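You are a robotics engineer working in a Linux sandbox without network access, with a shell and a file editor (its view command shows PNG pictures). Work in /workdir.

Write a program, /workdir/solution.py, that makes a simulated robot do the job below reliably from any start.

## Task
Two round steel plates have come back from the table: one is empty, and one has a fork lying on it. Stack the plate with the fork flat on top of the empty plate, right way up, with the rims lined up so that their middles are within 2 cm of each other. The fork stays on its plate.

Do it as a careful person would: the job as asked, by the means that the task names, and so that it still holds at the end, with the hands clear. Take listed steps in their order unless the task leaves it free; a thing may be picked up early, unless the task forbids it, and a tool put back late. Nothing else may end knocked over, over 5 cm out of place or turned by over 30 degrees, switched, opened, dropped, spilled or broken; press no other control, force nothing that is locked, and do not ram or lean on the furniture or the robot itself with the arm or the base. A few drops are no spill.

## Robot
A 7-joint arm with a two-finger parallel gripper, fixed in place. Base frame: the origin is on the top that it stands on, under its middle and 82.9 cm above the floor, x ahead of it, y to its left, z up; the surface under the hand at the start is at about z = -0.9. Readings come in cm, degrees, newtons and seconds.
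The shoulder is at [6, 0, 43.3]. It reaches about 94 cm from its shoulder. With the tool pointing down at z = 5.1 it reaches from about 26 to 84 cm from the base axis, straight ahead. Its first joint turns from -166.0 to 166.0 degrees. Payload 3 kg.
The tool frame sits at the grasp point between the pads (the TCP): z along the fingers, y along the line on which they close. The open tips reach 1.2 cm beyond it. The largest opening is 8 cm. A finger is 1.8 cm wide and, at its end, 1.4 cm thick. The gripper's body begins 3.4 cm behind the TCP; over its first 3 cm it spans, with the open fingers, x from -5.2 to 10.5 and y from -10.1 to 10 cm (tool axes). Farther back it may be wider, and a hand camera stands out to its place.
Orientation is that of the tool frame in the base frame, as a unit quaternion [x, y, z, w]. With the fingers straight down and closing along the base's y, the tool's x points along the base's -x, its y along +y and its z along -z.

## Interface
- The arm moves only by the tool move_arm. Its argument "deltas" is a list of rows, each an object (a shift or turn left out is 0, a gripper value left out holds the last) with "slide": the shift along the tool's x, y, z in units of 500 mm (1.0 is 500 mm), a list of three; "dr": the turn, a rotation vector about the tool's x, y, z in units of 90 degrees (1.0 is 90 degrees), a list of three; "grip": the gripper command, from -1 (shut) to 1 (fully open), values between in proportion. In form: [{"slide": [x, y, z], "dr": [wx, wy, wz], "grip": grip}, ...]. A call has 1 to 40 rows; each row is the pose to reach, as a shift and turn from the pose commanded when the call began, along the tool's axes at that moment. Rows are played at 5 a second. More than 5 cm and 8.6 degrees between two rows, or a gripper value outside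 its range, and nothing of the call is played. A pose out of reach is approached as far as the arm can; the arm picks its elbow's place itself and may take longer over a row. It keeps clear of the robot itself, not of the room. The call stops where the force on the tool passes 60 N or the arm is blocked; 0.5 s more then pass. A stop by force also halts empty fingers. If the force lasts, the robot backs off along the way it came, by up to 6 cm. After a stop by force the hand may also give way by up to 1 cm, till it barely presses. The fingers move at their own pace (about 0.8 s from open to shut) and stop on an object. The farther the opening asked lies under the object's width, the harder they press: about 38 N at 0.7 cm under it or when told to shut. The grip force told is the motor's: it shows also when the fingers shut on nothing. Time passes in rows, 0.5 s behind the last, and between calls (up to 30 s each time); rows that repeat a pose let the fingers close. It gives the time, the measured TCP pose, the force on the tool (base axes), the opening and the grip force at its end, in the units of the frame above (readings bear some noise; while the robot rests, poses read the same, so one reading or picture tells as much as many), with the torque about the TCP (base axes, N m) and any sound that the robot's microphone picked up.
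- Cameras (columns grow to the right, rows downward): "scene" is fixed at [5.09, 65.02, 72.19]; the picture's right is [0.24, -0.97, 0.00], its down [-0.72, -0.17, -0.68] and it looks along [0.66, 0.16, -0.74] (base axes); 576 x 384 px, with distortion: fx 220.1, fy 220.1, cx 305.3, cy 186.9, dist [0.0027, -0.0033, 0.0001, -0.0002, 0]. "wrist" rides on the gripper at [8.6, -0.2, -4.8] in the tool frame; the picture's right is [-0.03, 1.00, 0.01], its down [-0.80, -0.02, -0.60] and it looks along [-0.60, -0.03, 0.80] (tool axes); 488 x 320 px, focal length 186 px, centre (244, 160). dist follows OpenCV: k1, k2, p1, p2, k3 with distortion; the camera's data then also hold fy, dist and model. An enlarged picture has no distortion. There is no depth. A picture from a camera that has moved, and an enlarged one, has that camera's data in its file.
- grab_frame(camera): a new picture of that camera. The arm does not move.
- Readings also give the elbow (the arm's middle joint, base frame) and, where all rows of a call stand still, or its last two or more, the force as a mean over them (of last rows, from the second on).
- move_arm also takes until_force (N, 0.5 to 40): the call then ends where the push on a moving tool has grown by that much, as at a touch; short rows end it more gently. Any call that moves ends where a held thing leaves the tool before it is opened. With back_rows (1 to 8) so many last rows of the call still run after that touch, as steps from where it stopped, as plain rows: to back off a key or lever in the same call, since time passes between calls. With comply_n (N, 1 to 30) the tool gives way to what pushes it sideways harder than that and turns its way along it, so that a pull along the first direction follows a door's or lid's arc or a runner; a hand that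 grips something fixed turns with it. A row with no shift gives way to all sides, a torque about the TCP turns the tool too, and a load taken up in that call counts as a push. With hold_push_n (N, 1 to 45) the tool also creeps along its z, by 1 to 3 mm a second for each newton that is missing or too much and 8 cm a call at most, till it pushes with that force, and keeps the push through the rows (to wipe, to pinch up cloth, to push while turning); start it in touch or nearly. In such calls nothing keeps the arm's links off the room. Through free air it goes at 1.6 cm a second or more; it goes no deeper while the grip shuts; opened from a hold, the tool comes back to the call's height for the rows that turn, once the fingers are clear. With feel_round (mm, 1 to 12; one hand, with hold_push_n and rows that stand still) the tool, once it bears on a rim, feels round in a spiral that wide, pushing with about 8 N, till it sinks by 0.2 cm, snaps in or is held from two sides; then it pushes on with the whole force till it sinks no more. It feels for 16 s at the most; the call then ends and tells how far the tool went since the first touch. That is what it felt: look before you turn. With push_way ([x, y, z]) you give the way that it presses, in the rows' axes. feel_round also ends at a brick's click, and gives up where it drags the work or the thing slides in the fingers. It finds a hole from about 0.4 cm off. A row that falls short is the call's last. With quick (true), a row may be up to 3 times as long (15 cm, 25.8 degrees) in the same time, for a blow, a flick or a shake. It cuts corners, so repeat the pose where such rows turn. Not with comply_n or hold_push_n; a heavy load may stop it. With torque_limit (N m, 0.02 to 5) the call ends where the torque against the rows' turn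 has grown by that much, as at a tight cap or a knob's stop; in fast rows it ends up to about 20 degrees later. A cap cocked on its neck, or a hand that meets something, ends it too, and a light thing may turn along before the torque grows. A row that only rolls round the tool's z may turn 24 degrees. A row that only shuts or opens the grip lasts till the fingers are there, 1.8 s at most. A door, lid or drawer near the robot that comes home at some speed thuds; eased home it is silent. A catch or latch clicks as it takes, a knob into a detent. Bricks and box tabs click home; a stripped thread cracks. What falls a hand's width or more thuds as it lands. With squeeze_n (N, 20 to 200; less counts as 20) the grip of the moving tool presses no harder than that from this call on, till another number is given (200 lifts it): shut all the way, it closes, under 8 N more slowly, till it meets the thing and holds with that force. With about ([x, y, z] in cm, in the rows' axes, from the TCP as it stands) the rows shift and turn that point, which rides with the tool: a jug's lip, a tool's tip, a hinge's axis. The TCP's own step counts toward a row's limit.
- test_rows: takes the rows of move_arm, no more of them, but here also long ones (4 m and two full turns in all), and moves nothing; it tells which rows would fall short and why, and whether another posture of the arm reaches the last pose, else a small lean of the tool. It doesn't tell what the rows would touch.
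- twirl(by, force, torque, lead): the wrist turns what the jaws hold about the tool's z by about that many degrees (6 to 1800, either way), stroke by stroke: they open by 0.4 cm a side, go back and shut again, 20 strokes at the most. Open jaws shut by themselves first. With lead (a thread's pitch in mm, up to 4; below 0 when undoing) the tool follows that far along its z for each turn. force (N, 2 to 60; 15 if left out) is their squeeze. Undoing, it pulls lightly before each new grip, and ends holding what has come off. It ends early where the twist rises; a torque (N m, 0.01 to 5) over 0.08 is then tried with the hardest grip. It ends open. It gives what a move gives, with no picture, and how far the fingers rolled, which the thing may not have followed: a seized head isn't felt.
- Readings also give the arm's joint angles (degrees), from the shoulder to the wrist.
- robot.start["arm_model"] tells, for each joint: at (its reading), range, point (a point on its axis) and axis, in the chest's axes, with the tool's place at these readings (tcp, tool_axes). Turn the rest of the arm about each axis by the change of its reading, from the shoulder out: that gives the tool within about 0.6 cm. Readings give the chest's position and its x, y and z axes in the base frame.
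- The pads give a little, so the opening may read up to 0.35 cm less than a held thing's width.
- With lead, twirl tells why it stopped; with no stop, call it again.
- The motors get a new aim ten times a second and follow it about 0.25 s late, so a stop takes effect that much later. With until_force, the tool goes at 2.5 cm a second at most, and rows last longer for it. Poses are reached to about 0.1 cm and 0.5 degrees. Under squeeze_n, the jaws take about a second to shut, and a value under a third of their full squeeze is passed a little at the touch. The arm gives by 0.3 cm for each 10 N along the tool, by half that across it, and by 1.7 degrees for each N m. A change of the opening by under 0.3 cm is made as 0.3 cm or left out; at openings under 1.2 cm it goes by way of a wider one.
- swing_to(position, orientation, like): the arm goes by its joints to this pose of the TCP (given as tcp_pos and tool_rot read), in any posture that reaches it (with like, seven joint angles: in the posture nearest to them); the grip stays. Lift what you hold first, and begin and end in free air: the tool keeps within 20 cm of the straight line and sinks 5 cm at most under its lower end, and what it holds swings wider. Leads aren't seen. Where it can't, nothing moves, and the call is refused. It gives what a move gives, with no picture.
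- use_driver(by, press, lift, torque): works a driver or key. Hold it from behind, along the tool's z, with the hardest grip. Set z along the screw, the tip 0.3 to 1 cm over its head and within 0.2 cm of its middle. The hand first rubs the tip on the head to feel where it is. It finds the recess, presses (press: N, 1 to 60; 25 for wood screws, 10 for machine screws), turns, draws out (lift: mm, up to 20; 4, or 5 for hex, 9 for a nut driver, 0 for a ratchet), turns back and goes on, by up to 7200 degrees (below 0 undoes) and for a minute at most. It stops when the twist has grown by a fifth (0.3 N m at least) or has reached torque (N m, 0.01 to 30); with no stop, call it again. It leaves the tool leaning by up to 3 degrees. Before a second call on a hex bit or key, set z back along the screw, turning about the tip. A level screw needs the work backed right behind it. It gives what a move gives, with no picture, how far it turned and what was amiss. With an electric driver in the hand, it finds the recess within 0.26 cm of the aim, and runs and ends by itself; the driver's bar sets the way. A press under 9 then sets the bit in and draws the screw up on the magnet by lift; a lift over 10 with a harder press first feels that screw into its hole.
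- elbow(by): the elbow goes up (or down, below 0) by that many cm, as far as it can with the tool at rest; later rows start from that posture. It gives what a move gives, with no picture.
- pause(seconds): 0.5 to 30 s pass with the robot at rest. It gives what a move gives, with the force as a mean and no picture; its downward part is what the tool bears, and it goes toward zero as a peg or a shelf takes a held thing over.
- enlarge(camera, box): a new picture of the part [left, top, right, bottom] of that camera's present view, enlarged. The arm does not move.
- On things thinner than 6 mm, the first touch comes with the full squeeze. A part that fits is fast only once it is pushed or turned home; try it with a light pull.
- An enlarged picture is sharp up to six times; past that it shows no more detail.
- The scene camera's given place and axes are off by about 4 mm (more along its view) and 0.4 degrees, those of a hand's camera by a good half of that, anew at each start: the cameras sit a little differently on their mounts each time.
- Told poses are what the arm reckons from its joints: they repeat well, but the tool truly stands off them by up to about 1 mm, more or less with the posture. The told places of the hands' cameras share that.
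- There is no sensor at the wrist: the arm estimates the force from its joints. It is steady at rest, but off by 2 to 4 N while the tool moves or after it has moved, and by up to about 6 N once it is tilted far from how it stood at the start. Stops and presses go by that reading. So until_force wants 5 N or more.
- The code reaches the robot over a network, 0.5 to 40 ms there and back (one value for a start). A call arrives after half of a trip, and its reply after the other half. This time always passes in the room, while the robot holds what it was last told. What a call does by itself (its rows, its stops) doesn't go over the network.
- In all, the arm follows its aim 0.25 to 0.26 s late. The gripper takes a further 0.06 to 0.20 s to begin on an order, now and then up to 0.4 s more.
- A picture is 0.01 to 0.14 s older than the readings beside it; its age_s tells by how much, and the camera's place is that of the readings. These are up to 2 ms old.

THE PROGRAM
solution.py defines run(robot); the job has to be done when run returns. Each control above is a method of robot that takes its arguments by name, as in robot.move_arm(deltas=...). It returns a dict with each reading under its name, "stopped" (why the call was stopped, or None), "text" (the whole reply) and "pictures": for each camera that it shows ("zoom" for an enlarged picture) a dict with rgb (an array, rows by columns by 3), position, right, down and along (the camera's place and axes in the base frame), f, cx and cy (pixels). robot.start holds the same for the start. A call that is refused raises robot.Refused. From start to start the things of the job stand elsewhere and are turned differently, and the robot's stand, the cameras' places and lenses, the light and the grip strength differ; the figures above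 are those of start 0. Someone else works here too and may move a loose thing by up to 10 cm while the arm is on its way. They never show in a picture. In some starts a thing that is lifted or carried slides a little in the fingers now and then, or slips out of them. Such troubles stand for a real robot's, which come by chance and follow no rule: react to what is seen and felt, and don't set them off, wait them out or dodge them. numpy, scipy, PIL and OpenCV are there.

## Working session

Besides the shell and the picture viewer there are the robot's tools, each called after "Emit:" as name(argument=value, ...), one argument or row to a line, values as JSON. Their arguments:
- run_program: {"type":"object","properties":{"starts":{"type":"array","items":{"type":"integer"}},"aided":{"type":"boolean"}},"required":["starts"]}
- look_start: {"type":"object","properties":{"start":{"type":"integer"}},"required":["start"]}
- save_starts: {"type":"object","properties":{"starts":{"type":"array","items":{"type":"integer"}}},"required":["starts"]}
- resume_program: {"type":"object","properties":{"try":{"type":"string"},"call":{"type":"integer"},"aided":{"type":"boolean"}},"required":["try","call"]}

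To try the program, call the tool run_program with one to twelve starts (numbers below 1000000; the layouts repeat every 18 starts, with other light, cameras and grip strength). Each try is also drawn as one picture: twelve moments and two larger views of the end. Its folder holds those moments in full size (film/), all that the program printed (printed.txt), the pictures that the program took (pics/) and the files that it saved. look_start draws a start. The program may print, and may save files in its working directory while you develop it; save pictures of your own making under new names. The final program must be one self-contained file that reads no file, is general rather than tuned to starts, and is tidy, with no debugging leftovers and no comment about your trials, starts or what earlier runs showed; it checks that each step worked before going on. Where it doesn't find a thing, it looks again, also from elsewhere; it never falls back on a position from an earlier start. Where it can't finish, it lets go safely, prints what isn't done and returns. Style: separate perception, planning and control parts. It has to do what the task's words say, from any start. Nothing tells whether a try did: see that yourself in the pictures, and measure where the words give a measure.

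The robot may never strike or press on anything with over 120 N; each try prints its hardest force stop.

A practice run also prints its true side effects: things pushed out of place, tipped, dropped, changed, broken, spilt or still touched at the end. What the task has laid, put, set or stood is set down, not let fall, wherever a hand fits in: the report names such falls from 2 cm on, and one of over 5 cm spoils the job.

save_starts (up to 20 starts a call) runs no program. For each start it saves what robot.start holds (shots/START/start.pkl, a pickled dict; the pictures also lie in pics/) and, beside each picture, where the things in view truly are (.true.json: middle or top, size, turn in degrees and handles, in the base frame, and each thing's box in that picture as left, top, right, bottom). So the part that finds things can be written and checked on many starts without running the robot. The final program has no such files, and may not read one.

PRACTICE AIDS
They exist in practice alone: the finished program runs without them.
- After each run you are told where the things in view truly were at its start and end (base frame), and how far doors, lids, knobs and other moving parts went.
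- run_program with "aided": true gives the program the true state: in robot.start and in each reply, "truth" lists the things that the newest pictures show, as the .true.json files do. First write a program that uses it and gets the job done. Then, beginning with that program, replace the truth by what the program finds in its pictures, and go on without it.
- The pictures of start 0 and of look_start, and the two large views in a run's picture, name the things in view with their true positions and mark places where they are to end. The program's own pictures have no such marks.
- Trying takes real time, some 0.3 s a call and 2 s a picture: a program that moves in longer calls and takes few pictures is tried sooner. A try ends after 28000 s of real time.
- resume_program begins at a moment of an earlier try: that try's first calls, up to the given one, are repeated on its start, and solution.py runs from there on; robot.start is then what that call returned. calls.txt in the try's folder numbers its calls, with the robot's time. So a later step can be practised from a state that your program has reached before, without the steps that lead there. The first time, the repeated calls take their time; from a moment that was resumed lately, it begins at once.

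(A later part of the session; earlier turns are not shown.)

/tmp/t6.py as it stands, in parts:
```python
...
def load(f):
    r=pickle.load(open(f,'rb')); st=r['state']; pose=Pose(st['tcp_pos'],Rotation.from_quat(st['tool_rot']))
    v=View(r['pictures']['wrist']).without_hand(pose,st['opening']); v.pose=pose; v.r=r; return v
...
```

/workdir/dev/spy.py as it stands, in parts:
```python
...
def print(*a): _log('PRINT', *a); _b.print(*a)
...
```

Emit:
run_program(
  starts=[117,118,119,120,121,122,123,124,125],
)

```text
start 117: the program ran to its end; ended at 61 s after 43 calls; force stops 0; side effects: none; picture: runs/013_start117/film.png
truly, at the start (base frame, cm): steel plate middle [24.4, 25.4, 0.9], turned -130.0 degrees; steel plate middle [66.4, 37.8, 0.9], turned 43.0 degrees; fork middle [24.4, 25.4, 1.1], turned -130.0 degrees; small steel bowl middle [48.0, 27.8, 1.6], turned -144.0 degrees; tea strainer middle [34.7, 12.8, 2.0], turned -130.0 degrees; tea pan middle [46.0, 2.2, 4.5], turned -110.0 degrees
truly, at the end (base frame, cm): steel plate middle [66.4, 37.9, 2.6], turned -121.0 degrees; steel plate middle [66.4, 37.9, 0.9], turned 43.0 degrees; fork middle [66.4, 37.9, 2.8], turned -121.0 degrees; sponge middle [58.3, 67.3, 1.2]; small steel bowl middle [48.0, 27.8, 1.6], turned -144.0 degrees; kitchen spray bottle middle [87.1, 46.0, 10.9], turned -150.0 degrees; kitchen spray bottle trigger middle [89.7, 47.5, 17.6], turned to -0.0 degrees (shut 0.0, open 20.0); blender speed dial middle [79.4, 27.5, 8.1], turned to 0.0 degrees (shut 0.0, open 120.0); dish cloth middle [80.1, 62.6, -0.3], its own corners [[78.9, 79.2, -0.3], [63.9, 62.1, -0.2], [81.0, 46.9, -0.3], [96.0, 63.9, -0.2]], 100% lying open; blender jug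 middle [84.9, 19.7, 24.9], turned -130.0 degrees; top left drawer unit drawer middle [46.6, 32.7, -13.3], slid to 0.0 (shut 0.0, open 47.5); blender middle [86.5, 21.6, 7.1], turned -130.0 degrees; dish brush middle [70.5, 87.3, 1.6], turned -126.0 degrees
truly, parts that move: blender speed dial turns from 0 (shut) to 120 (open) degrees: 0 at the start, 0 to 0 on the way, 0 at the end; rice cooker heat dial turns from 210 (shut) to 0 (open) degrees: 210 at the start, 210 to 210 on the way, 210 at the end; kitchen spray bottle trigger turns from 0 (shut) to 20 (open) degrees: -0 at the start, -0 to -0 on the way, -0 at the end; blender drive turns from 0 (shut) to 180 (open) degrees: -0 at the start, -0 to -0 on the way, -0 at the end; top left drawer unit drawer slides from 0 (shut) to 475 (open) mm: 0 at the start, 0 to 0 on the way, 0 at the end; second left drawer unit drawer slides from 0 (shut) to 475 (open) mm: 0 at the start, 0 to 0 on the way, 0 at the end; top sink unit drawer slides from 0 (shut) to 475 (open) mm: 0 at the start, 0 to 0 on the way, 0 at the end; second sink unit drawer slides from 0 (shut) to 475 (open) mm: 0 at the start, 0 to 0 on the way, 0 at the end
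The plates are stacked: middles 0.1 cm apart, tilt 0.9 degrees.

start 118: the program ran to its end; ended at 299 s after 224 calls; force stops 1, the hardest at 60 N; side effects: none; picture: runs/013_start118/film.png
truly, at the start (base frame, cm): steel plate middle [33.1, 35.0, 1.1], turned -132.0 degrees; steel plate middle [75.2, 49.9, 1.1], turned -44.0 degrees; rice tin lid middle [55.4, -2.9, 9.4], turned -175.0 degrees; rice tin middle [55.4, -2.9, 4.9], turned -175.0 degrees; lump of jaggery middle [44.0, -8.9, 1.6], turned -173.0 degrees; lump of jaggery middle [40.7, -6.9, 1.6], turned -162.0 degrees; red gas valve middle [54.9, -29.0, 19.7], turned to 0.0 degrees (shut 90.0, open 0.0); jaggery bowl middle [41.4, -9.5, 1.7], turned 172.0 degrees; lump of jaggery middle [42.1, -12.1, 1.5], turned -175.0 degrees; lump of jaggery middle [38.8, -10.1, 1.8], turned -175.0 degrees; tea pan middle [49.9, 11.8, 4.8], turned -132.0 degrees; steel tumbler middle [28.3, -1.1, 4.5], turned -132.0 degrees; rice cooker plug middle [78.7, -12.0, 20.9], turned -132.0 degrees; steel tumbler middle [32.4, 10.6, 4.5], turned -113.0 degrees; rice cooker lid middle [76.5, 8.1, 17.6], turned -132.0 degrees; small tea tin lid middle [68.0, -15.2, 4.9], turned -146.0 degrees
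truly, at the end (base frame, cm): steel plate middle [77.3, 51.4, 2.8], turned -124.0 degrees; steel plate middle [77.3, 51.3, 1.1], turned -42.0 degrees; fork middle [77.4, 51.4, 3.0], turned -126.0 degrees; small steel bowl middle [58.0, 33.0, 1.9], turned -130.0 degrees; blender speed dial middle [88.1, 35.3, 8.4], turned to 0.0 degrees (shut 0.0, open 120.0); kitchen spray bottle middle [97.6, 51.9, 11.1], turned -171.0 degrees; sponge middle [67.9, 82.9, 1.5]; top left drawer unit drawer middle [55.5, 41.6, -13.0], slid to 0.0 (shut 0.0, open 47.5); blender jug middle [93.3, 27.3, 25.2], turned -132.0 degrees; dish cloth middle [90.0, 70.3, 0.0], its own corners [[89.3, 86.9, 0.0], [73.8, 70.4, 0.1], [90.4, 54.6, 0.0], [105.9, 71.1, 0.1]], 100% lying open; blender lid middle [95.0, 29.1, 36.1], turned -132.0 degrees; blender middle [95.0, 29.1, 7.4], turned -132.0 degrees; tea pan middle [49.9, 11.8, 4.8], turned -132.0 degrees; tea strainer middle [43.0, 22.0, 2.3], turned -132.0 degrees
truly, parts that move: red gas valve turns from 90 (shut) to 0 (open) degrees: 0 at the start, 0 to 0 on the way, 0 at the end; rice cooker heat dial turns from 210 (shut) to 0 (open) degrees: 210 at the start, 210 to 210 on the way, 210 at the end; blender speed dial turns from 0 (shut) to 120 (open) degrees: 0 at the start, 0 to 0 on the way, 0 at the end; top left drawer unit drawer slides from 0 (shut) to 475 (open) mm: 0 at the start, 0 to 0 on the way, 0 at the end; second left drawer unit drawer slides from 0 (shut) to 475 (open) mm: 0 at the start, 0 to 0 on the way, 0 at the end; top sink unit drawer slides from 0 (shut) to 475 (open) mm: 0 at the start, 0 to 0 on the way, 0 at the end
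Setback: the plate does not stay level in the fingers.
Setback: the plate does not lie flat and centred.
Setback: the plate slipped out of the fingers.
Setback: the plate slipped out of the fingers.
The plates are stacked: middles 0.1 cm apart, tilt 1.4 degrees.

start 119: the program ran to its end; ended at 55 s after 42 calls; force stops 0; side effects: none; picture: runs/013_start119/film.png
truly, at the start (base frame, cm): steel plate middle [32.4, 31.2, 1.2], turned -136.0 degrees; steel plate middle [72.0, 40.2, 1.2], turned 55.0 degrees; tea pan middle [49.3, 5.9, 4.8], turned -130.0 degrees; tea strainer middle [41.4, 17.7, 2.1], turned -136.0 degrees; steel tumbler middle [32.7, 5.5, 4.5], turned -153.0 degrees; rice cooker heat dial middle [66.3, 9.4, 5.1], turned to 210.0 degrees (shut 210.0, open 0.0); small steel bowl middle [56.7, 27.2, 1.9], turned -152.0 degrees; fork middle [32.4, 31.2, 1.4], turned -136.0 degrees; steel tumbler middle [26.7, -6.2, 4.5], turned -153.0 degrees; rice cooker lid middle [74.0, 1.6, 17.7], turned -136.0 degrees; lump of jaggery middle [36.1, -13.4, 1.6], turned -121.0 degrees; rice tin lid middle [49.1, -19.0, 9.4], turned -100.0 degrees; rice cooker middle [74.0, 1.6, 7.5], turned -136.0 degrees; lump of jaggery middle [32.5, -14.7, 1.5], turned -109.0 degrees; jaggery bowl middle [35.0, -15.8, 1.7], turned -136.0 degrees; rice tin middle [49.1, -19.0, 4.9], turned -100.0 degrees
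truly, at the end (base frame, cm): steel plate middle [72.0, 40.2, 2.8], turned -134.0 degrees; steel plate middle [72.0, 40.2, 1.2], turned 54.0 degrees; fork middle [72.2, 40.3, 3.1], turned -134.0 degrees; small steel bowl middle [56.7, 27.2, 1.9], turned -152.0 degrees; sponge middle [69.1, 72.0, 1.5]; blender speed dial middle [87.3, 28.0, 8.4], turned to 0.0 degrees (shut 0.0, open 120.0); top left drawer unit drawer middle [55.2, 36.4, -13.0], slid to 0.0 (shut 0.0, open 47.5); dish cloth middle [91.5, 62.8, 0.0], its own corners [[91.9, 79.4, 0.0], [75.3, 63.9, 0.1], [90.9, 47.1, 0.0], [107.4, 62.6, 0.1]], 100% lying open; blender jug middle [92.0, 19.6, 25.2], turned -136.0 degrees; rice cooker heat dial middle [66.3, 9.4, 5.1], turned to 210.0 degrees (shut 210.0, open 0.0); blender lid middle [93.8, 21.4, 36.1], turned -136.0 degrees; tea strainer middle [41.4, 17.7, 2.1], turned -136.0 degrees; tea pan middle [49.3, 5.9, 4.8], turned -130.0 degrees
truly, parts that move: rice cooker heat dial turns from 210 (shut) to 0 (open) degrees: 210 at the start, 210 to 210 on the way, 210 at the end; blender speed dial turns from 0 (shut) to 120 (open) degrees: 0 at the start, 0 to 0 on the way, 0 at the end; top left drawer unit drawer slides from 0 (shut) to 475 (open) mm: 0 at the start, 0 to 0 on the way, 0 at the end; second left drawer unit drawer slides from 0 (shut) to 475 (open) mm: 0 at the start, 0 to 0 on the way, 0 at the end; top sink unit drawer slides from 0 (shut) to 475 (open) mm: 0 at the start, 0 to 0 on the way, 0 at the end
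The plates are stacked: middles 0.0 cm apart, tilt 0.4 degrees.

start 120: the program ran to its end; ended at 60 s after 45 calls; force stops 0; side effects: none; picture: runs/013_start120/film.png
truly, at the start (base frame, cm): steel plate middle [32.9, 23.9, 0.6], turned -138.0 degrees; steel plate middle [75.5, 32.8, 0.6], turned -55.0 degrees; rice tin lid middle [46.6, -17.6, 8.9], turned 165.0 degrees; rice tin middle [46.6, -17.6, 4.4], turned 165.0 degrees; lump of jaggery middle [36.9, -22.5, 1.1], turned -156.0 degrees; lump of jaggery middle [33.2, -21.5, 1.1], turned -144.0 degrees; steel tumbler middle [29.6, -3.9, 3.9], turned -138.0 degrees; tea pan middle [49.5, 0.4, 4.3], turned -142.0 degrees; jaggery bowl middle [34.6, -23.9, 1.1], turned -170.0 degrees; lump of jaggery middle [36.1, -26.1, 0.8], turned -158.0 degrees; red gas valve middle [47.5, -42.1, 19.1], turned to 0.0 degrees (shut 90.0, open 0.0); rice cooker lid middle [73.1, -7.7, 17.1], turned -138.0 degrees; lump of jaggery middle [32.3, -25.2, 1.2], turned -157.0 degrees; rice cooker plug middle [73.0, -27.8, 20.4], turned -138.0 degrees; steel tumbler middle [24.2, -11.4, 3.9], turned -138.0 degrees; rice cooker heat dial middle [65.8, 0.6, 4.6], turned to 210.0 degrees (shut 210.0, open 0.0)
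truly, at the end (base frame, cm): steel plate middle [75.7, 32.8, 2.3], turned -129.0 degrees; steel plate middle [75.6, 32.8, 0.6], turned -55.0 degrees; fork middle [75.2, 32.3, 2.5], turned -132.0 degrees; sponge middle [68.6, 62.6, 1.0]; small steel bowl middle [60.0, 20.6, 1.4], turned -93.0 degrees; blender speed dial middle [87.6, 18.1, 7.8], turned to 0.0 degrees (shut 0.0, open 120.0); dish cloth middle [93.3, 52.7, -0.6], its own corners [[94.5, 69.3, -0.6], [77.3, 54.6, -0.4], [92.0, 37.0, -0.6], [109.3, 51.8, -0.5]], 100% lying open; top left drawer unit drawer middle [55.9, 28.0, -13.6], slid to 0.0 (shut 0.0, open 47.5); blender jug middle [91.9, 9.5, 24.6], turned -138.0 degrees; blender middle [93.8, 11.2, 6.9], turned -138.0 degrees; dish brush middle [87.4, 78.5, 1.3], turned -134.0 degrees
truly, parts that move: red gas valve turns from 90 (shut) to 0 (open) degrees: 0 at the start, 0 to 0 on the way, 0 at the end; rice cooker heat dial turns from 210 (shut) to 0 (open) degrees: 210 at the start, 210 to 210 on the way, 210 at the end; blender speed dial turns from 0 (shut) to 120 (open) degrees: 0 at the start, 0 to 0 on the way, 0 at the end; kitchen spray bottle trigger turns from 0 (shut) to 20 (open) degrees: -0 at the start, -0 to -0 on the way, -0 at the end; blender drive turns from 0 (shut) to 180 (open) degrees: -0 at the start, -0 to -0 on the way, -0 at the end; top left drawer unit drawer slides from 0 (shut) to 475 (open) mm: 0 at the start, 0 to 0 on the way, 0 at the end; second left drawer unit drawer slides from 0 (shut) to 475 (open) mm: 0 at the start, 0 to 0 on the way, 0 at the end; top sink unit drawer slides from 0 (shut) to 475 (open) mm: 0 at the start, 0 to 0 on the way, 0 at the end
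The plates are stacked: middles 0.1 cm apart, tilt 0.4 degrees.

start 121: the program ran to its end; ended at 103 s after 69 calls; force stops 0; side effects: none; picture: runs/013_start121/film.png
truly, at the start (base frame, cm): steel plate middle [32.9, 25.7, 0.6], turned -136.0 degrees; steel plate middle [72.3, 34.3, 0.6], turned 142.0 degrees; fork middle [32.9, 25.7, 0.9], turned -136.0 degrees
truly, at the end (base frame, cm): steel plate middle [72.4, 34.3, 2.3], turned -137.0 degrees; steel plate middle [72.4, 34.3, 0.6], turned 142.0 degrees; fork middle [72.6, 34.1, 2.5], turned -135.0 degrees; sponge middle [67.8, 66.8, 1.0]; small steel bowl middle [55.3, 22.4, 1.4], turned -151.0 degrees; blender speed dial middle [87.8, 21.7, 7.8], turned to 0.0 degrees (shut 0.0, open 120.0); dish cloth middle [92.4, 56.5, -0.6], its own corners [[93.0, 73.1, -0.5], [76.2, 57.8, -0.4], [91.6, 40.8, -0.5], [108.3, 56.0, -0.5]], 100% lying open; top left drawer unit drawer middle [55.8, 30.6, -13.5], slid to 0.0 (shut 0.0, open 47.5); kitchen spray bottle trigger middle [103.6, 43.8, 17.4], turned to -0.0 degrees (shut 0.0, open 20.0); kitchen spray bottle middle [102.5, 40.9, 10.6], turned -110.0 degrees; blender jug middle [92.3, 13.3, 24.6], turned -136.0 degrees
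truly, parts that move: blender speed dial turns from 0 (shut) to 120 (open) degrees: 0 at the start, 0 to 0 on the way, 0 at the end; rice cooker heat dial turns from 210 (shut) to 0 (open) degrees: 210 at the start, 210 to 210 on the way, 210 at the end; kitchen spray bottle trigger turns from 0 (shut) to 20 (open) degrees: -0 at the start, -0 to -0 on the way, -0 at the end; top left drawer unit drawer slides from 0 (shut) to 475 (open) mm: 0 at the start, 0 to 0 on the way, 0 at the end; second left drawer unit drawer slides from 0 (shut) to 475 (open) mm: 0 at the start, 0 to 0 on the way, 0 at the end; top sink unit drawer slides from 0 (shut) to 475 (open) mm: 0 at the start, 0 to 0 on the way, 0 at the end
Setback: the plate slipped out of the fingers.
The plates are stacked: middles 0.0 cm apart, tilt 0.4 degrees.

start 122: the program ran to its end; ended at 60 s after 43 calls; force stops 0; side effects: none; picture: runs/013_start122/film.png
truly, at the start (base frame, cm): steel plate middle [52.8, 5.3, 0.8], turned -174.0 degrees; steel plate middle [92.5, -6.8, 0.8], turned -4.0 degrees; rice tin lid middle [45.5, -41.1, 9.1], turned 161.0 degrees; rice tin middle [45.5, -41.1, 4.6], turned 161.0 degrees; tea pan middle [51.0, -24.0, 4.5], turned 169.0 degrees; lump of jaggery middle [30.5, -33.8, 1.2], turned -151.0 degrees; rice cooker lid middle [66.7, -43.9, 17.3], turned -174.0 degrees; lump of jaggery middle [30.0, -37.5, 1.2], turned -153.0 degrees; small tea tin lid middle [43.5, -53.4, 4.6], turned -174.0 degrees; jaggery bowl middle [28.4, -35.4, 1.3], turned -166.0 degrees; rice cooker plug middle [54.7, -60.1, 20.6], turned -174.0 degrees; lump of jaggery middle [26.2, -36.9, 1.5], turned -152.0 degrees; small tea tin middle [43.5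, -53.4, 2.3], turned -174.0 degrees; rice cooker heat dial middle [65.6, -32.9, 4.8], turned to 210.0 degrees (shut 210.0, open 0.0); steel tumbler middle [33.7, -15.2, 4.2], turned -174.0 degrees; steel tumbler middle [24.9, -20.3, 4.2], turned 180.0 degrees
truly, at the end (base frame, cm): steel plate middle [92.5, -6.8, 2.5], turned -105.0 degrees; steel plate middle [92.5, -6.8, 0.8], turned -4.0 degrees; fork middle [92.5, -6.9, 2.7], turned -106.0 degrees; blender speed dial middle [93.6, -31.6, 8.0], turned to 0.0 degrees (shut 0.0, open 120.0); small steel bowl middle [69.1, -5.5, 1.6], turned -145.0 degrees; blender jug middle [92.0, -41.0, 24.8], turned -174.0 degrees; rice cooker heat dial middle [65.6, -32.9, 4.8], turned to 210.0 degrees (shut 210.0, open 0.0); blender middle [94.5, -40.8, 7.1], turned -174.0 degrees; rice cooker lid middle [66.7, -43.9, 17.3], turned -174.0 degrees; tea pan middle [51.0, -24.0, 4.5], turned 169.0 degrees; kitchen spray bottle middle [113.2, -26.0, 10.8], turned -173.0 degrees; kitchen spray bottle trigger middle [116.3, -25.7, 17.6], turned to -0.0 degrees (shut 0.0, open 20.0); rice cooker middle [66.7, -43.9, 7.2], turned -174.0 degrees; top left drawer unit drawer middle [73.8, -5.0, -13.3], slid to 0.0 (shut 0.0, open 47.5); tea strainer middle [51.4, -10.9, 1.9], turned -174.0 degrees; blender plug middle [84.1, -57.2, 20.6], turned -174.0 degrees
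truly, parts that move: rice cooker heat dial turns from 210 (shut) to 0 (open) degrees: 210 at the start, 210 to 210 on the way, 210 at the end; blender speed dial turns from 0 (shut) to 120 (open) degrees: 0 at the start, 0 to 0 on the way, 0 at the end; top left drawer unit drawer slides from 0 (shut) to 475 (open) mm: 0 at the start, 0 to 0 on the way, 0 at the end; second left drawer unit drawer slides from 0 (shut) to 475 (open) mm: 0 at the start, 0 to 0 on the way, 0 at the end; kitchen spray bottle trigger turns from 0 (shut) to 20 (open) degrees: -0 at the start, -0 to -0 on the way, -0 at the end
The plates are stacked: middles 0.1 cm apart, tilt 0.3 degrees.

start 123: the program ran to its end; ended at 58 s after 42 calls; force stops 0; side effects: none; picture: runs/013_start123/film.png
truly, at the start (base frame, cm): steel plate middle [28.4, 29.7, 1.0], turned -128.0 degrees; steel plate middle [65.8, 42.9, 1.0], turned -27.0 degrees; fork middle [28.4, 29.7, 1.3], turned -128.0 degrees
truly, at the end (base frame, cm): steel plate middle [65.5, 43.2, 2.7], turned -126.0 degrees; steel plate middle [65.5, 43.1, 1.0], turned -28.0 degrees; fork middle [65.4, 43.0, 2.9], turned -125.0 degrees; sponge middle [59.0, 77.2, 1.4]; blender speed dial middle [83.3, 33.6, 8.3], turned to 0.0 degrees (shut 0.0, open 120.0); dish cloth middle [82.9, 68.7, -0.1], its own corners [[81.1, 85.2, -0.1], [66.7, 67.7, 0.0], [84.3, 53.0, -0.1], [98.7, 70.5, -0.1]], 100% lying open; tea pan middle [50.8, 11.2, 4.7], turned -134.0 degrees; blender jug middle [89.0, 25.9, 25.0], turned -128.0 degrees; rice cooker heat dial middle [64.9, 12.5, 5.0], turned to 210.0 degrees (shut 210.0, open 0.0)
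truly, parts that move: blender speed dial turns from 0 (shut) to 120 (open) degrees: 0 at the start, 0 to 0 on the way, 0 at the end; rice cooker heat dial turns from 210 (shut) to 0 (open) degrees: 210 at the start, 210 to 210 on the way, 210 at the end; blender drive turns from 0 (shut) to 180 (open) degrees: -0 at the start, -0 to -0 on the way, -0 at the end; top left drawer unit drawer slides from 0 (shut) to 475 (open) mm: 0 at the start, 0 to 0 on the way, 0 at the end; second left drawer unit drawer slides from 0 (shut) to 475 (open) mm: 0 at the start, 0 to 0 on the way, 0 at the end; top sink unit drawer slides from 0 (shut) to 475 (open) mm: 0 at the start, 0 to 0 on the way, 0 at the end
The plates are stacked: middles 0.0 cm apart, tilt 2.7 degrees.

start 124: the program ran to its end; ended at 60 s after 43 calls; force stops 0; side effects: none; picture: runs/013_start124/film.png
truly, at the start (base frame, cm): steel plate middle [29.9, 34.7, 0.3], turned -131.0 degrees; steel plate middle [67.6, 49.1, 0.3], turned -69.0 degrees; fork middle [29.9, 34.7, 0.5], turned -131.0 degrees; tea strainer middle [40.0, 21.7, 1.5], turned -131.0 degrees
truly, at the end (base frame, cm): steel plate middle [67.7, 49.1, 2.0], turned -133.0 degrees; steel plate middle [67.7, 49.1, 0.3], turned -69.0 degrees; fork middle [67.6, 48.8, 2.2], turned -134.0 degrees; small steel bowl middle [55.6, 33.5, 1.0], turned -170.0 degrees; sponge middle [67.0, 77.1, 0.6]; blender speed dial middle [84.9, 35.4, 7.5], turned to 0.0 degrees (shut 0.0, open 120.0); dish cloth middle [86.5, 70.5, -0.9], its own corners [[85.7, 87.1, -0.9], [70.3, 70.4, -0.8], [87.1, 54.7, -0.9], [102.4, 71.4, -0.8]], 100% lying open; kitchen spray bottle trigger middle [99.0, 52.0, 17.0], turned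 to -0.0 degrees (shut 0.0, open 20.0)
truly, parts that move: rice cooker heat dial turns from 210 (shut) to 0 (open) degrees: 210 at the start, 210 to 210 on the way, 210 at the end; blender speed dial turns from 0 (shut) to 120 (open) degrees: 0 at the start, 0 to 0 on the way, 0 at the end; kitchen spray bottle trigger turns from 0 (shut) to 20 (open) degrees: -0 at the start, -0 to -0 on the way, -0 at the end
The plates are stacked: middles 0.0 cm apart, tilt 0.1 degrees.

start 125: the program ran to its end; ended at 57 s after 42 calls; force stops 0; side effects: none; picture: runs/013_start125/film.png
truly, at the start (base frame, cm): steel plate middle [32.1, 26.2, 0.4], turned -137.0 degrees; steel plate middle [72.4, 31.6, 0.4], turned 145.0 degrees; fork middle [32.1, 26.2, 0.6], turned -137.0 degrees; tea strainer middle [42.8, 11.7, 1.4], turned -134.0 degrees; small steel bowl middle [55.1, 21.8, 1.1], turned -107.0 degrees; steel tumbler middle [33.3, -0.6, 3.7], turned -167.0 degrees; tea pan middle [49.3, 0.5, 4.0], turned -132.0 degrees
truly, at the end (base frame, cm): steel plate middle [72.4, 31.6, 2.0], turned -137.0 degrees; steel plate middle [72.4, 31.6, 0.4], turned 145.0 degrees; fork middle [72.5, 31.8, 2.3], turned -136.0 degrees; small steel bowl middle [55.1, 21.8, 1.1], turned -107.0 degrees; sponge middle [68.6, 64.5, 0.7]; blender speed dial middle [86.9, 21.4, 7.6], turned to 0.0 degrees (shut 0.0, open 120.0); kitchen spray bottle middle [99.4, 34.3, 10.4], turned 170.0 degrees; top left drawer unit drawer middle [55.1, 30.7, -13.8], slid to 0.0 (shut 0.0, open 47.5); dish cloth middle [92.1, 56.1, -0.8], its own corners [[93.0, 72.6, -0.8], [76.0, 57.6, -0.7], [91.0, 40.3, -0.8], [108.0, 55.4, -0.7]], 100% lying open; blender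 jug middle [91.4, 12.9, 24.4], turned -137.0 degrees; rice cooker heat dial middle [65.4, 3.4, 4.3], turned to 210.0 degrees (shut 210.0, open 0.0); blender middle [93.2, 14.5, 6.6], turned -137.0 degrees; tea pan middle [49.3, 0.5, 4.0], turned -132.0 degrees; tea strainer middle [42.8, 11.7, 1.4], turned -134.0 degrees
truly, parts that move: blender speed dial turns from 0 (shut) to 120 (open) degrees: 0 at the start, 0 to 0 on the way, 0 at the end; rice cooker heat dial turns from 210 (shut) to 0 (open) degrees: 210 at the start, 210 to 210 on the way, 210 at the end; kitchen spray bottle trigger turns from 0 (shut) to 20 (open) degrees: -0 at the start, -0 to -0 on the way, -0 at the end; blender drive turns from 0 (shut) to 180 (open) degrees: -0 at the start, -0 to -0 on the way, -0 at the end; top left drawer unit drawer slides from 0 (shut) to 475 (open) mm: 0 at the start, 0 to 0 on the way, 0 at the end; second left drawer unit drawer slides from 0 (shut) to 475 (open) mm: 0 at the start, 0 to 0 on the way, 0 at the end; top sink unit drawer slides from 0 (shut) to 475 (open) mm: 0 at the start, 0 to 0 on the way, 0 at the end
The plates are stacked: middles 0.1 cm apart, tilt 0.5 degrees.
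```

```bash
cd /workdir && cat dev/lg.py; grep -v '^ *$' runs/013_start118/log.txt | grep -v '^pic' | cut -c1-190 | awk 'NR>=10 && NR<=95' | sed 's/ J \[.*\]//'
```

```text
import sys,re
L=open(f'/workdir/runs/{sys.argv[1]}/log.txt').read().replace('\n         ',' ').split('\n')
t0,t1=map(float,sys.argv[2:4]); t=0; last=''
for l in L:
    m=re.search(r' t(\d+\.\d)',l)
    if m: t=float(m[1])
    if l.startswith('pic') or not t0<=t<=t1: continue
    if l.startswith('move'):
        h,_,tr=l.partition(' a [')
        if tr==last and 'stopped' not in h and len(sys.argv)<5: continue
        h=re.sub(r'stopped in row (\d+): (.{22}).*',r'STOP\1 \2',h)
        l=h+(' a ['+tr if tr!=last else ''); last=tr
    print(re.sub(r' +',' ',l.replace(',','')).replace('[ ','[')[:230])
move n4 t17.5 [24.46, 32.39, 32.4] F [0.3, -0.6, -1.1] op 8.0  
elbow t18.3 [24.47, 32.42, 32.41] [ 47 -18  14 154   7  50   2] None
## measure_plates 3.2s ['[32.92 34.93  2.9 ] tilt 0.3 r 12.48 fork 0.76', '[75.27 50.15  2.42] tilt 0.6 r 12.52 fork 0.04']
## plan_sides 0.0s [162.38 165.91 167.38 165.91]
test every row is in reach
move n1 t26.9 [24.47, 32.42, 32.41] F [0.4, -0.6, -1.1] op 2.2  
move n11 t29.7 [21.44, 38.49, 14.44] F [0.0, -0.4, -0.5] op 2.2  
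## look_again 0.1s [32.81 34.94  2.76] tilt 0.2 r 12.48
move n5 t31.4 [20.18, 39.02, 5.68] F [0.7, -0.4, 1.2] op 2.2  
## look_again 0.2s [32.82 34.94  2.73] tilt 0.1 r 12.49
move n14 t35.0 [21.26, 38.6, 2.35] F [0.7, 0.7, -0.2] op 2.2  
move n1 t35.9 [21.3, 38.62, 2.39] F [2.4, 1.6, 2.4] op 0.28  
move n5 t37.4 [21.24, 38.57, 4.23] F [-0.2, -0.5, -3.8] op 0.28  
## measure_held 0.3s [32.49 34.64  3.87] tilt 3.5 r 12.49 q 0.98 depth 0.36
move n3 t38.9 [21.22, 38.59, 4.24] F [0.3, 0.9, -2.9] op 0.28  
## measure_held 0.3s [32.48 34.66  4.61] tilt 0.1 r 12.49 q 0.98 depth 0.39
## plan_route 0.1s [[32.0, 35.0, 5.0, 161.0], [40.0, 47.0, 5.0, 162.0], [52.0, 53.0, 7.0, 163.0], [65.0, 54.0, 7.0, 165.0], [75.0, 50.0, 7.0, 166.0]]
move n14 t42.9 [35.33, 55.13, 6.5] F [1.2, 0.9, -3.4] op 0.47  
## measure_held 0.3s [46.67 51.49  4.47] tilt 10.5 r 12.49 q 0.94 depth 0.18
move n5 t44.7 [35.19, 55.22, 6.69] F [0.6, 0.9, -2.8] op 0.59  
## measure_held 0.3s [46.6  51.7   4.53] tilt 11.1 r 12.49 q 0.89 depth 0.19
move n5 t46.6 [34.96, 55.28, 6.73] F [1.1, 0.3, -2.3] op 0.74  
## measure_held 0.3s [46.44 51.72  4.65] tilt 10.9 r 12.49 q 0.88 depth 0.23
move n5 t48.5 [34.81, 55.39, 6.62] F [0.5, -0.6, -2.6] op 0.74  
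## measure_held 0.3s [46.59 52.08  6.29] tilt 2.6 r 12.49 q 0.78 depth 0.21
move n3 t49.9 [34.83, 55.34, 6.76] F [0.2, 0.0, -2.2] op 0.74  
PRINT Setback: the plate does not stay level in the fingers.
move n15 t53.4 [21.01, 38.69, 4.39] F [1.7, 0.1, -3.6] op 0.74  
move n10 t56.0 [20.96, 38.64, 2.38] F [1.8, -0.7, -3.1] op 0.74 stopped in row 10: the force on the tool changed by as much as was ask 
move n1 t56.9 [20.99, 38.64, 2.48] F [2.7, -1.5, 2.3] op 1.71  
move n6 t58.6 [17.73, 39.77, 4.47] F [3.1, -0.2, -0.7] op 1.74  
move n9 t61.0 [17.77, 39.85, 29.97] F [1.6, 0.2, -0.4] op 1.74  
move n1 t62.3 [17.77, 39.85, 29.98] F [1.7, 0.1, -0.4] op 7.97  
move n13 t65.4 [60.58, 34.46, 35.06] F [-1.4, 0.5, 0.3] op 7.97  
move n4 t66.9 [62.97, 41.31, 35.06] F [-0.4, -0.3, -0.5] op 7.97  
move n4 t68.3 [55.22, 41.78, 35.02] F [-0.6, 0.6, 0.3] op 7.97  
elbow t69.2 [55.25, 41.77, 35.01] [ 41  16   0 113  -1  39   5] None
## measure_plates 4.7s ['[74.89 49.88  2.78] tilt 0.1 r 12.49 fork 0.03']
move n10 t76.3 [31.67, 26.84, 32.19] F [1.3, 0.7, 0.1] op 7.97  
move n4 t77.7 [32.1, 34.16, 32.11] F [1.0, 0.0, 0.4] op 7.97  
move n4 t79.1 [24.41, 32.42, 32.24] F [-0.4, 0.6, -0.5] op 7.97  
elbow t79.9 [24.44, 32.42, 32.24] [ 51 -17   9 154   5  51   4] None
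## measure_plates 3.1s ['[32.8  34.17  2.9 ] tilt 0.3 r 12.49 fork 0.83', '[75.16 50.13  2.5 ] tilt 0.7 r 12.49 fork 0.04']
## plan_sides 0.0s [161.89 165.91 156.89 165.91]
test every row is in reach
move n1 t88.1 [24.44, 32.42, 32.23] F [-0.4, 0.7, -0.5] op 2.26  
move n11 t90.8 [21.31, 37.89, 14.46] F [0.9, 0.1, 0.7] op 2.26  
## look_again 0.1s [32.71 34.18  2.76] tilt 0.2 r 12.49
move n5 t92.5 [20.04, 38.32, 5.72] F [0.2, -0.6, 0.6] op 2.26  
## look_again 0.2s [32.71 34.18  2.74] tilt 0.2 r 12.49
move n15 t96.3 [21.28, 37.91, 2.32] F [-0.1, -0.2, 1.3] op 2.26  
move n1 t97.2 [21.31, 37.9, 2.34] F [1.4, -1.0, 0.6] op 0.28  
move n5 t98.7 [21.18, 37.95, 4.1] F [1.2, 0.0, -2.8] op 0.28  
## measure_held 0.3s [32.6  34.47  3.84] tilt 3.3 r 12.49 q 0.98 depth 0.41
move n3 t100.2 [21.22, 38.04, 4.28] F [0.1, -0.4, -3.0] op 0.28  
## measure_held 0.3s [32.62 34.58  4.69] tilt 0.1 r 12.49 q 0.98 depth 0.42
## plan_route 0.1s [[33.0, 35.0, 5.0, 163.0], [40.0, 47.0, 5.0, 164.0], [52.0, 53.0, 7.0, 165.0], [65.0, 54.0, 7.0, 165.0], [75.0, 50.0, 7.0, 166.0]]
move n14 t104.2 [35.22, 54.78, 6.55] F [0.1, -0.7, -3.3] op 0.28  
## measure_held 0.3s [46.68 51.51  6.93] tilt 0.3 r 12.49 q 0.89 depth 0.44
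move n17 t108.6 [63.22, 52.87, 6.52] F [-1.1, 0.4, -3.0] op 0.4  
## measure_held 0.3s [74.79 50.03  5.25] tilt 7.5 r 12.49 q 0.79 depth 0.28
## measure_lower 0.1s [74.9  49.89  2.74] tilt 0.0 r 12.49 q 0.96 seen 0.29
move n4 t110.4 [63.36, 52.85, 6.03] F [-0.2, 0.2, -2.2] op 0.47  
## measure_held 0.3s [74.98 49.95  5.01] tilt 6.2 r 12.49 q 0.77 depth 0.27
## measure_lower 0.1s [75.09 49.9   2.75] tilt 0.0 r 12.49 q 0.90 seen 0.29
move n4 t112.2 [63.38, 52.79, 5.93] F [1.1, 1.0, -2.0] op 0.56  
## measure_held 0.3s [75.   49.91  4.96] tilt 6.0 r 12.49 q 0.83 depth 0.29
## measure_lower 0.1s [75.18 49.87  2.75] tilt 0.0 r 12.49 q 0.91 seen 0.31
move n4 t114.0 [63.56, 52.85, 6.07] F [0.6, 0.5, -3.0] op 0.65  
## measure_held 0.3s [75.23 49.83  5.01] tilt 6.2 r 12.49 q 0.89 depth 0.25
## measure_lower 0.1s [75.3  49.77  2.75] tilt 0.0 r 12.49 q 0.94 seen 0.33
move n4 t115.8 [63.61, 52.66, 5.91] F [1.7, 0.9, -3.3] op 0.71  
## measure_held 0.3s [75.38 49.75  5.01] tilt 5.4 r 12.49 q 0.87 depth 0.24
## measure_lower 0.1s [75.36 49.78  2.75] tilt 0.0 r 12.49 q 0.92 seen 0.36
move n4 t117.6 [63.56, 52.74, 6.03] F [1.7, 0.2, -2.5] op 0.71  
move n15 t120.5 [63.47, 52.82, 5.26] F [2.4, -0.2, -1.4] op 0.71 stopped in row 12: the force on the tool passed its limit at 60 N (the 
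move n1 t121.4 [63.47, 52.84, 5.28] F [2.2, 0.2, -0.1] op 1.71  
move n8 t123.5 [60.49, 53.67, 7.75] F [1.2, -1.0, -0.4] op 1.71  
move n4 t124.9 [60.45, 53.7, 15.65] F [0.5, 0.1, -0.7] op 1.71  
move n4 t126.2 [60.5, 53.63, 23.74] F [0.8, 1.3, -0.6] op 1.71  
## measure_lower 0.3s [75.61 49.71  2.74] tilt 0.0 r 12.49 q 0.95 seen 0.34
PRINT Setback: the plate does not lie flat and centred.
move n7 t129.3 [57.42, 54.52, 26.15] F [1.0, 0.0, 0.1] op 1.71  
move n3 t130.4 [57.44, 54.51, 30.06] F [1.0, -0.3, 0.0] op 1.71  
move n1 t131.8 [57.44, 54.52, 30.02] F [1.0, -0.6, 0.0] op 8.0  
move n11 t134.5 [60.81, 34.24, 35.19] F [0.2, 0.6, 0.9] op 8.0  
```

```bash
cd /workdir && grep -v '^ *$' runs/013_start118/log.txt | grep -v '^pic' | cut -c1-190 | awk 'NR>=96' | sed 's/ J \[.*\]//' | grep -v 'op 8\.\|op 7\.9\|^elbow\|^test'; grep -n "120\.[0-9]" runs/013_start118/calls.txt | cut -c1-600
```

```text
## measure_plates 4.4s ['[75.55 49.62  3.61] tilt 3.3 r 12.49 fork 0.71']
## measure_plates 4.4s ['[75.56 49.57  3.56] tilt 3.3 r 12.49 fork 0.69']
move n1 t156.2 [55.49, 41.61, 35.22] F [0.5, 0.0, 0.2] op 1.71  
move n14 t159.6 [62.59, 53.05, 7.77] F [-0.3, -0.3, 1.2] op 1.71  
move n4 t160.9 [62.63, 53.0, 15.72] F [-0.1, -0.1, -0.8] op 1.71  
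move n4 t162.3 [62.65, 52.94, 23.72] F [1.0, -0.1, -1.0] op 1.71  
## measure_lower 0.3s [75.91 49.67  2.74] tilt 0.0 r 12.49 q 0.90 seen 0.25
## plan_sides 0.0s [170.56 170.39 175.56 170.39]
move n1 t164.5 [62.67, 52.98, 23.85] F [1.3, -0.1, -0.8] op 2.2  
move n8 t166.6 [63.63, 51.73, 17.14] F [0.7, 0.4, 1.0] op 2.2  
## look_again 0.1s [75.61 49.74  4.46] tilt 5.5 r 12.49
move n5 t168.3 [62.89, 51.81, 8.58] F [-0.3, 0.5, 0.6] op 2.2  
## look_again 0.2s [75.63 49.74  4.46] tilt 5.6 r 12.49
move n14 t171.9 [63.7, 51.71, 5.18] F [-0.6, -0.4, -0.2] op 2.2  
move n1 t172.8 [63.78, 51.61, 5.2] F [0.0, -3.2, 0.7] op 0.37  
move n5 t174.3 [63.6, 51.76, 6.59] F [0.0, 0.6, -3.9] op 0.28  
## measure_held 0.3s [75.58 51.06  6.19] tilt 3.8 r 12.49 q 0.98 depth 0.37
move n3 t175.8 [63.63, 51.88, 6.71] F [0.6, 0.8, -0.2] op 0.0 stopped in row 3: the held thing left the tool; the commanded pose is  
PRINT Setback: the plate slipped out of the fingers.
move n1 t176.7 [63.63, 51.87, 6.67] F [-0.3, 0.5, -0.1] op 1.71  
move n6 t178.4 [62.0, 52.11, 10.4] F [0.0, 0.0, -0.3] op 1.71  
move n7 t180.3 [61.96, 52.02, 30.0] F [1.4, 0.1, 0.1] op 1.71  
## measure_plates 3.7s ['[75.4  50.54  4.18] tilt 5.2 r 12.50 fork 0.68']
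## measure_plates 4.6s ['[76.29 50.47  2.17] tilt 1.6 r 12.49 fork 0.69']
move n1 t205.4 [55.68, 41.43, 35.21] F [-0.9, 0.0, 0.5] op 1.71  
move n15 t208.9 [62.54, 52.02, 7.79] F [-0.4, -0.3, 0.8] op 1.71  
move n4 t210.3 [62.59, 51.89, 15.79] F [-0.3, -0.6, -0.4] op 1.71  
move n4 t211.7 [62.62, 51.85, 23.79] F [-0.1, 0.8, -0.3] op 1.71  
## measure_lower 0.3s [76.11 50.45  2.74] tilt 0.0 r 12.49 q 0.94 seen 0.25
## plan_sides 0.0s [170.97 170.74 175.97 170.74]
move n1 t213.8 [62.62, 51.87, 23.77] F [-0.1, 0.8, -0.4] op 2.2  
move n8 t215.9 [63.93, 52.61, 17.08] F [-0.5, -0.8, 1.2] op 2.2  
## look_again 0.1s [75.85 50.62  4.46] tilt 6.7 r 12.50
move n5 t217.6 [63.06, 52.44, 8.63] F [0.0, -1.0, 0.7] op 2.2  
## look_again 0.2s [75.88 50.62  4.4 ] tilt 7.0 r 12.50
move n14 t221.2 [63.92, 52.48, 5.33] F [-0.3, -0.3, 0.4] op 2.2  
move n1 t222.1 [63.96, 52.48, 5.35] F [-0.9, -1.1, 2.5] op 0.28  
move n4 t223.4 [63.85, 52.43, 6.47] F [-0.2, -0.6, -2.2] op 0.34  
## measure_held 0.3s [75.68 50.96  4.71] tilt 9.6 r 12.50 q 0.75 depth 0.19
move n5 t225.3 [63.74, 52.5, 6.91] F [0.4, -0.3, -2.2] op 0.47  
## measure_held 0.3s [75.45 51.04  5.13] tilt 10.3 r 12.50 q 0.70 depth 0.36
move n5 t227.2 [63.62, 52.47, 6.74] F [0.6, -0.6, -3.7] op 0.56  
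## measure_held 0.3s [75.3  51.08  5.03] tilt 10.1 r 12.50 q 0.76 depth 0.39
move n5 t229.1 [63.52, 52.53, 6.64] F [1.4, -0.7, -2.0] op 0.65  
## measure_held 0.3s [75.22 50.97  4.82] tilt 10.2 r 12.50 q 0.77 depth 0.31
move n5 t230.8 [63.41, 52.58, 6.78] F [1.2, -0.4, 0.3] op 0.0 stopped in row 5: the held thing left the tool; the commanded pose is  
PRINT Setback: the plate slipped out of the fingers.
move n1 t231.8 [63.4, 52.58, 6.77] F [1.1, -0.4, 0.3] op 1.71  
move n7 t233.7 [59.97, 53.26, 8.77] F [1.9, -0.1, 0.3] op 1.71  
move n8 t235.8 [59.99, 53.17, 30.03] F [1.7, 0.2, -0.5] op 1.71  
## measure_plates 4.3s ['[76.36 50.53  3.6 ] tilt 3.9 r 12.50 fork 0.72']
## measure_plates 2.7s ['[76.36 50.52  3.57] tilt 3.6 r 12.50 fork 0.71']
move n1 t260.4 [54.96, 42.17, 35.24] F [-0.4, -0.3, 0.3] op 1.67  
move n15 t264.0 [62.79, 52.49, 7.77] F [0.4, 0.5, -0.3] op 1.67  
move n4 t265.3 [62.79, 52.54, 15.74] F [-0.3, -1.0, -0.4] op 1.67  
move n5 t266.9 [62.85, 52.49, 23.77] F [-0.7, 0.5, -0.4] op 1.67  
## measure_lower 0.3s [76.74 50.56  2.75] tilt 0.0 r 12.49 q 0.92 seen 0.25
## plan_sides 0.0s [175.75 175.56 180.75 175.56]
move n1 t269.0 [62.84, 52.5, 23.74] F [-0.7, 0.5, -0.3] op 2.17  
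move n8 t271.1 [64.36, 51.6, 16.98] F [0.1, 0.3, 0.3] op 2.17  
## look_again 0.1s [76.47 50.66  4.27] tilt 5.5 r 12.50
move n5 t272.8 [63.59, 51.56, 8.37] F [-0.6, 0.2, 2.1] op 2.17  
## look_again 0.2s [76.52 50.67  4.29] tilt 5.7 r 12.50
move n14 t276.4 [64.45, 51.53, 5.07] F [-0.6, 0.1, 0.5] op 2.17  
move n1 t277.5 [64.49, 51.45, 5.03] F [0.1, -2.3, 0.3] op 0.28  
move n5 t279.1 [64.42, 51.66, 6.68] F [0.8, 0.5, -1.6] op 0.31  
## measure_held 0.3s [76.43 51.96  5.99] tilt 4.7 r 12.50 q 0.95 depth 0.29
move n4 t280.9 [64.36, 51.66, 6.8] F [0.5, 0.7, -2.3] op 0.37  
## measure_held 0.3s [76.37 51.98  6.47] tilt 3.2 r 12.50 q 0.97 depth 0.34
move n3 t282.4 [64.33, 51.59, 6.64] F [-0.3, 0.6, -2.9] op 0.4  
## measure_held 0.3s [76.4  51.9   6.52] tilt 2.1 r 12.50 q 0.96 depth 0.33
## plan_route 0.1s [[76.0, 52.0, 7.0, 181.0], [76.0, 52.0, 7.0, 180.0], [77.0, 51.0, 7.0, 179.0], [77.0, 51.0, 7.0, 177.0], [77.0, 51.0, 7.0, 176.0]]
move n5 t284.5 [64.74, 51.52, 6.69] F [0.5, 0.3, -3.4] op 0.47  
## measure_held 0.3s [76.83 50.61  6.47] tilt 2.5 r 12.50 q 0.94 depth 0.31
## measure_lower 0.1s [76.69 51.28  2.75] tilt 0.0 r 12.49 q 0.94 seen 0.34
move n4 t286.3 [64.61, 52.19, 5.96] F [0.7, -0.6, -2.4] op 0.47  
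## measure_held 0.3s [76.69 51.19  5.81] tilt 2.1 r 12.50 q 0.94 depth 0.29
## measure_lower 0.1s [76.67 51.31  2.75] tilt 0.0 r 12.49 q 0.94 seen 0.34
move n3 t287.8 [64.61, 52.24, 6.0] F [0.5, 0.6, -2.2] op 0.5  
## measure_held 0.3s [76.7  51.32  5.97] tilt 1.4 r 12.50 q 0.94 depth 0.27
## measure_lower 0.1s [76.64 51.3   2.75] tilt 0.0 r 12.49 q 0.94 seen 0.36
move n15 t291.9 [64.6, 52.32, 4.28] F [0.3, -0.1, 1.6] op 0.34  
move n1 t293.7 [64.59, 52.28, 4.27] F [-0.1, -0.9, -0.6] op 1.74  
move n7 t295.6 [62.2, 52.7, 7.36] F [0.9, -1.0, 0.0] op 1.74  
move n4 t297.0 [62.27, 52.69, 15.35] F [0.8, -0.3, 0.8] op 1.74  
move n5 t298.5 [62.34, 52.69, 23.37] F [0.3, -0.9, -0.4] op 1.74  
## measure_lower 0.3s [76.83 51.33  2.75] tilt 0.0 r 12.49 q 0.88 seen 0.29
PRINT The plates are stacked: middles 0.1 cm apart, tilt 1.4 degrees.
## report 0.0s [76.91 51.39  4.32] tilt 1.4 r 12.50 fork 0.79
86:86 120.5 s move_arm
```

```bash
cd /workdir && cat > dev/t10.py <<'EOF'
import glob,pickle,sys,re,numpy as np
for d in sorted(glob.glob(sys.argv[1])):
    try: D=pickle.load(open(d+'/data.pkl','rb'))
    except Exception as x: continue
    H=[p['state'] for p in D['P'] if 'check_hold' in p['who']]
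    L=open(d+'/log.txt').read()
    dep=[float(x) for x in re.findall(r'depth (-?[\d.]+)',L)]
    tl=[float(x) for x in re.findall(r'measure_held.*?tilt ([\d.]+)',L)]
    rr=re.findall(r'measure_held.*? r ([\d.]+)',L)
    if not H: continue
    print(d[5:],'grip %.1f'%np.median([h['grasp_force'] for h in H]),'Fz %.1f'%np.mean([h['wrist_force'][2] for h in H]),'T %.2f'%np.mean([np.linalg.norm(h['torque']) for h in H[:4]]),'op %.2f-%.2f'%(min(h['opening'] for h in H),max(h['opening'] for h in H)),'depth %.2f %.2f'%(np.median(dep[:3]),min(dep)),'tilt0',tl[0],'r',rr[0])
EOF
python3 dev/t10.py 'runs/01[123]*'; python3 dev/t10.py 'runs/00[67]*'; grep -h "60 N" runs/013_start118/*.txt | cut -c1-400
```

```text
011_start10 grip 24.0 Fz -3.7 T 0.40 op 0.29-0.29 depth 0.21 0.19 tilt0 1.0 r 12.51
011_start16 grip 46.0 Fz -2.5 T 0.32 op 0.29-0.29 depth 0.46 0.45 tilt0 0.9 r 12.60
011_start19 grip 40.4 Fz -3.4 T 0.40 op 0.26-0.28 depth 0.25 0.08 tilt0 1.0 r 12.45
011_start28 grip 22.9 Fz -1.4 T 0.39 op 0.26-0.31 depth -0.24 -0.83 tilt0 1.7 r 12.57
011_start30 grip 45.9 Fz -4.1 T 0.25 op 0.28-0.28 depth 0.30 0.29 tilt0 1.7 r 12.52
011_start32 grip 52.1 Fz -0.9 T 0.38 op 0.28-0.28 depth 0.15 0.13 tilt0 0.6 r 12.51
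012_start108 grip 21.8 Fz -4.8 T 0.38 op 0.36-0.61 depth 0.37 0.26 tilt0 4.7 r 12.53
012_start109 grip 43.8 Fz -3.1 T 0.45 op 0.37-0.43 depth 0.49 0.49 tilt0 1.8 r 12.52
012_start110 grip 31.3 Fz -2.7 T 0.46 op 0.43-0.43 depth 0.47 0.43 tilt0 1.5 r 12.54
012_start111 grip 67.2 Fz -2.8 T 0.34 op 0.25-0.25 depth -0.22 -0.29 tilt0 1.2 r 12.61
012_start112 grip 42.8 Fz -4.3 T 0.46 op 0.41-0.41 depth 0.47 0.36 tilt0 1.0 r 12.59
012_start113 grip 26.1 Fz -3.3 T 0.34 op 0.29-0.30 depth 0.38 0.37 tilt0 0.3 r 12.51
012_start114 grip 40.2 Fz -6.4 T 0.37 op 0.42-0.42 depth 0.49 0.42 tilt0 2.3 r 12.56
012_start115 grip 45.0 Fz -2.8 T 0.39 op 0.41-0.46 depth 0.47 0.34 tilt0 1.5 r 12.50
012_start116 grip 66.7 Fz -3.1 T 0.58 op 0.26-0.26 depth 0.37 0.37 tilt0 1.1 r 12.52
013_start117 grip 50.0 Fz -3.5 T 0.40 op 0.27-0.27 depth 0.12 0.08 tilt0 0.7 r 12.59
013_start118 grip 27.9 Fz -2.8 T 0.37 op 0.28-0.74 depth 0.36 0.18 tilt0 3.5 r 12.49
013_start119 grip 68.2 Fz -4.2 T 0.27 op 0.36-0.36 depth 0.40 0.29 tilt0 1.4 r 12.53
013_start120 grip 33.1 Fz -2.6 T 0.30 op 0.28-0.28 depth 0.42 0.40 tilt0 1.4 r 12.56
013_start121 grip 52.0 Fz -2.2 T 0.21 op 0.26-0.27 depth 0.36 0.01 tilt0 0.3 r 12.51
013_start122 grip 32.0 Fz -3.1 T 0.29 op 0.29-0.29 depth 0.04 0.03 tilt0 0.9 r 12.53
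013_start123 grip 21.9 Fz -3.4 T 0.57 op 0.29-0.29 depth 0.35 0.33 tilt0 0.6 r 12.54
013_start124 grip 59.0 Fz -3.4 T 0.41 op 0.27-0.27 depth 0.17 0.09 tilt0 0.5 r 12.56
013_start125 grip 44.0 Fz -2.0 T 0.45 op 0.27-0.27 depth 0.48 0.41 tilt0 0.9 r 12.50
006_start0 grip 38.2 Fz -1.9 T 0.19 op 0.27-0.27 depth 0.41 0.35 tilt0 0.6 r 12.60
006_start3 grip 45.6 Fz -2.9 T 0.31 op 0.28-0.28 depth -1.81 -1.94 tilt0 1.2 r 12.53
007_start1 grip 39.0 Fz -2.0 T 0.28 op 0.27-0.43 depth 0.03 -1.18 tilt0 3.7 r 12.53
007_start14 grip 52.8 Fz -3.9 T 0.44 op 0.26-0.26 depth 0.49 0.08 tilt0 1.2 r 12.51
007_start2 grip 61.2 Fz -2.8 T 0.35 op 0.29-0.36 depth 0.39 0.11 tilt0 0.9 r 12.57
007_start4 grip 53.1 Fz -3.3 T 0.34 op 0.38-0.45 depth -1.20 -1.85 tilt0 2.1 r 12.55
007_start5 grip 47.5 Fz -2.1 T 0.30 op 0.29-0.29 depth 0.38 0.29 tilt0 0.6 r 12.59
007_start6 grip 56.5 Fz -3.8 T 0.42 op 0.26-0.27 depth 0.47 0.01 tilt0 0.7 r 12.55
007_start7 grip 28.0 Fz -2.9 T 0.38 op 0.44-0.48 depth 0.09 -2.10 tilt0 1.1 r 12.57
007_start8 grip 29.1 Fz -2.1 T 0.64 op 0.40-0.40 depth 0.37 -1.16 tilt0 2.3 r 12.57
007_start9 grip 24.0 Fz -4.2 T 0.19 op 0.29-0.29 depth 0.25 0.18 tilt0 0.9 r 12.54
move n15 t120.5 [63.47, 52.82, 5.26] F [2.4, -0.2, -1.4] op 0.71 J [ 52  74  -5  63 -72  45  32] stopped in row 12: the force on the tool passed its limit at 60 N (the 
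```

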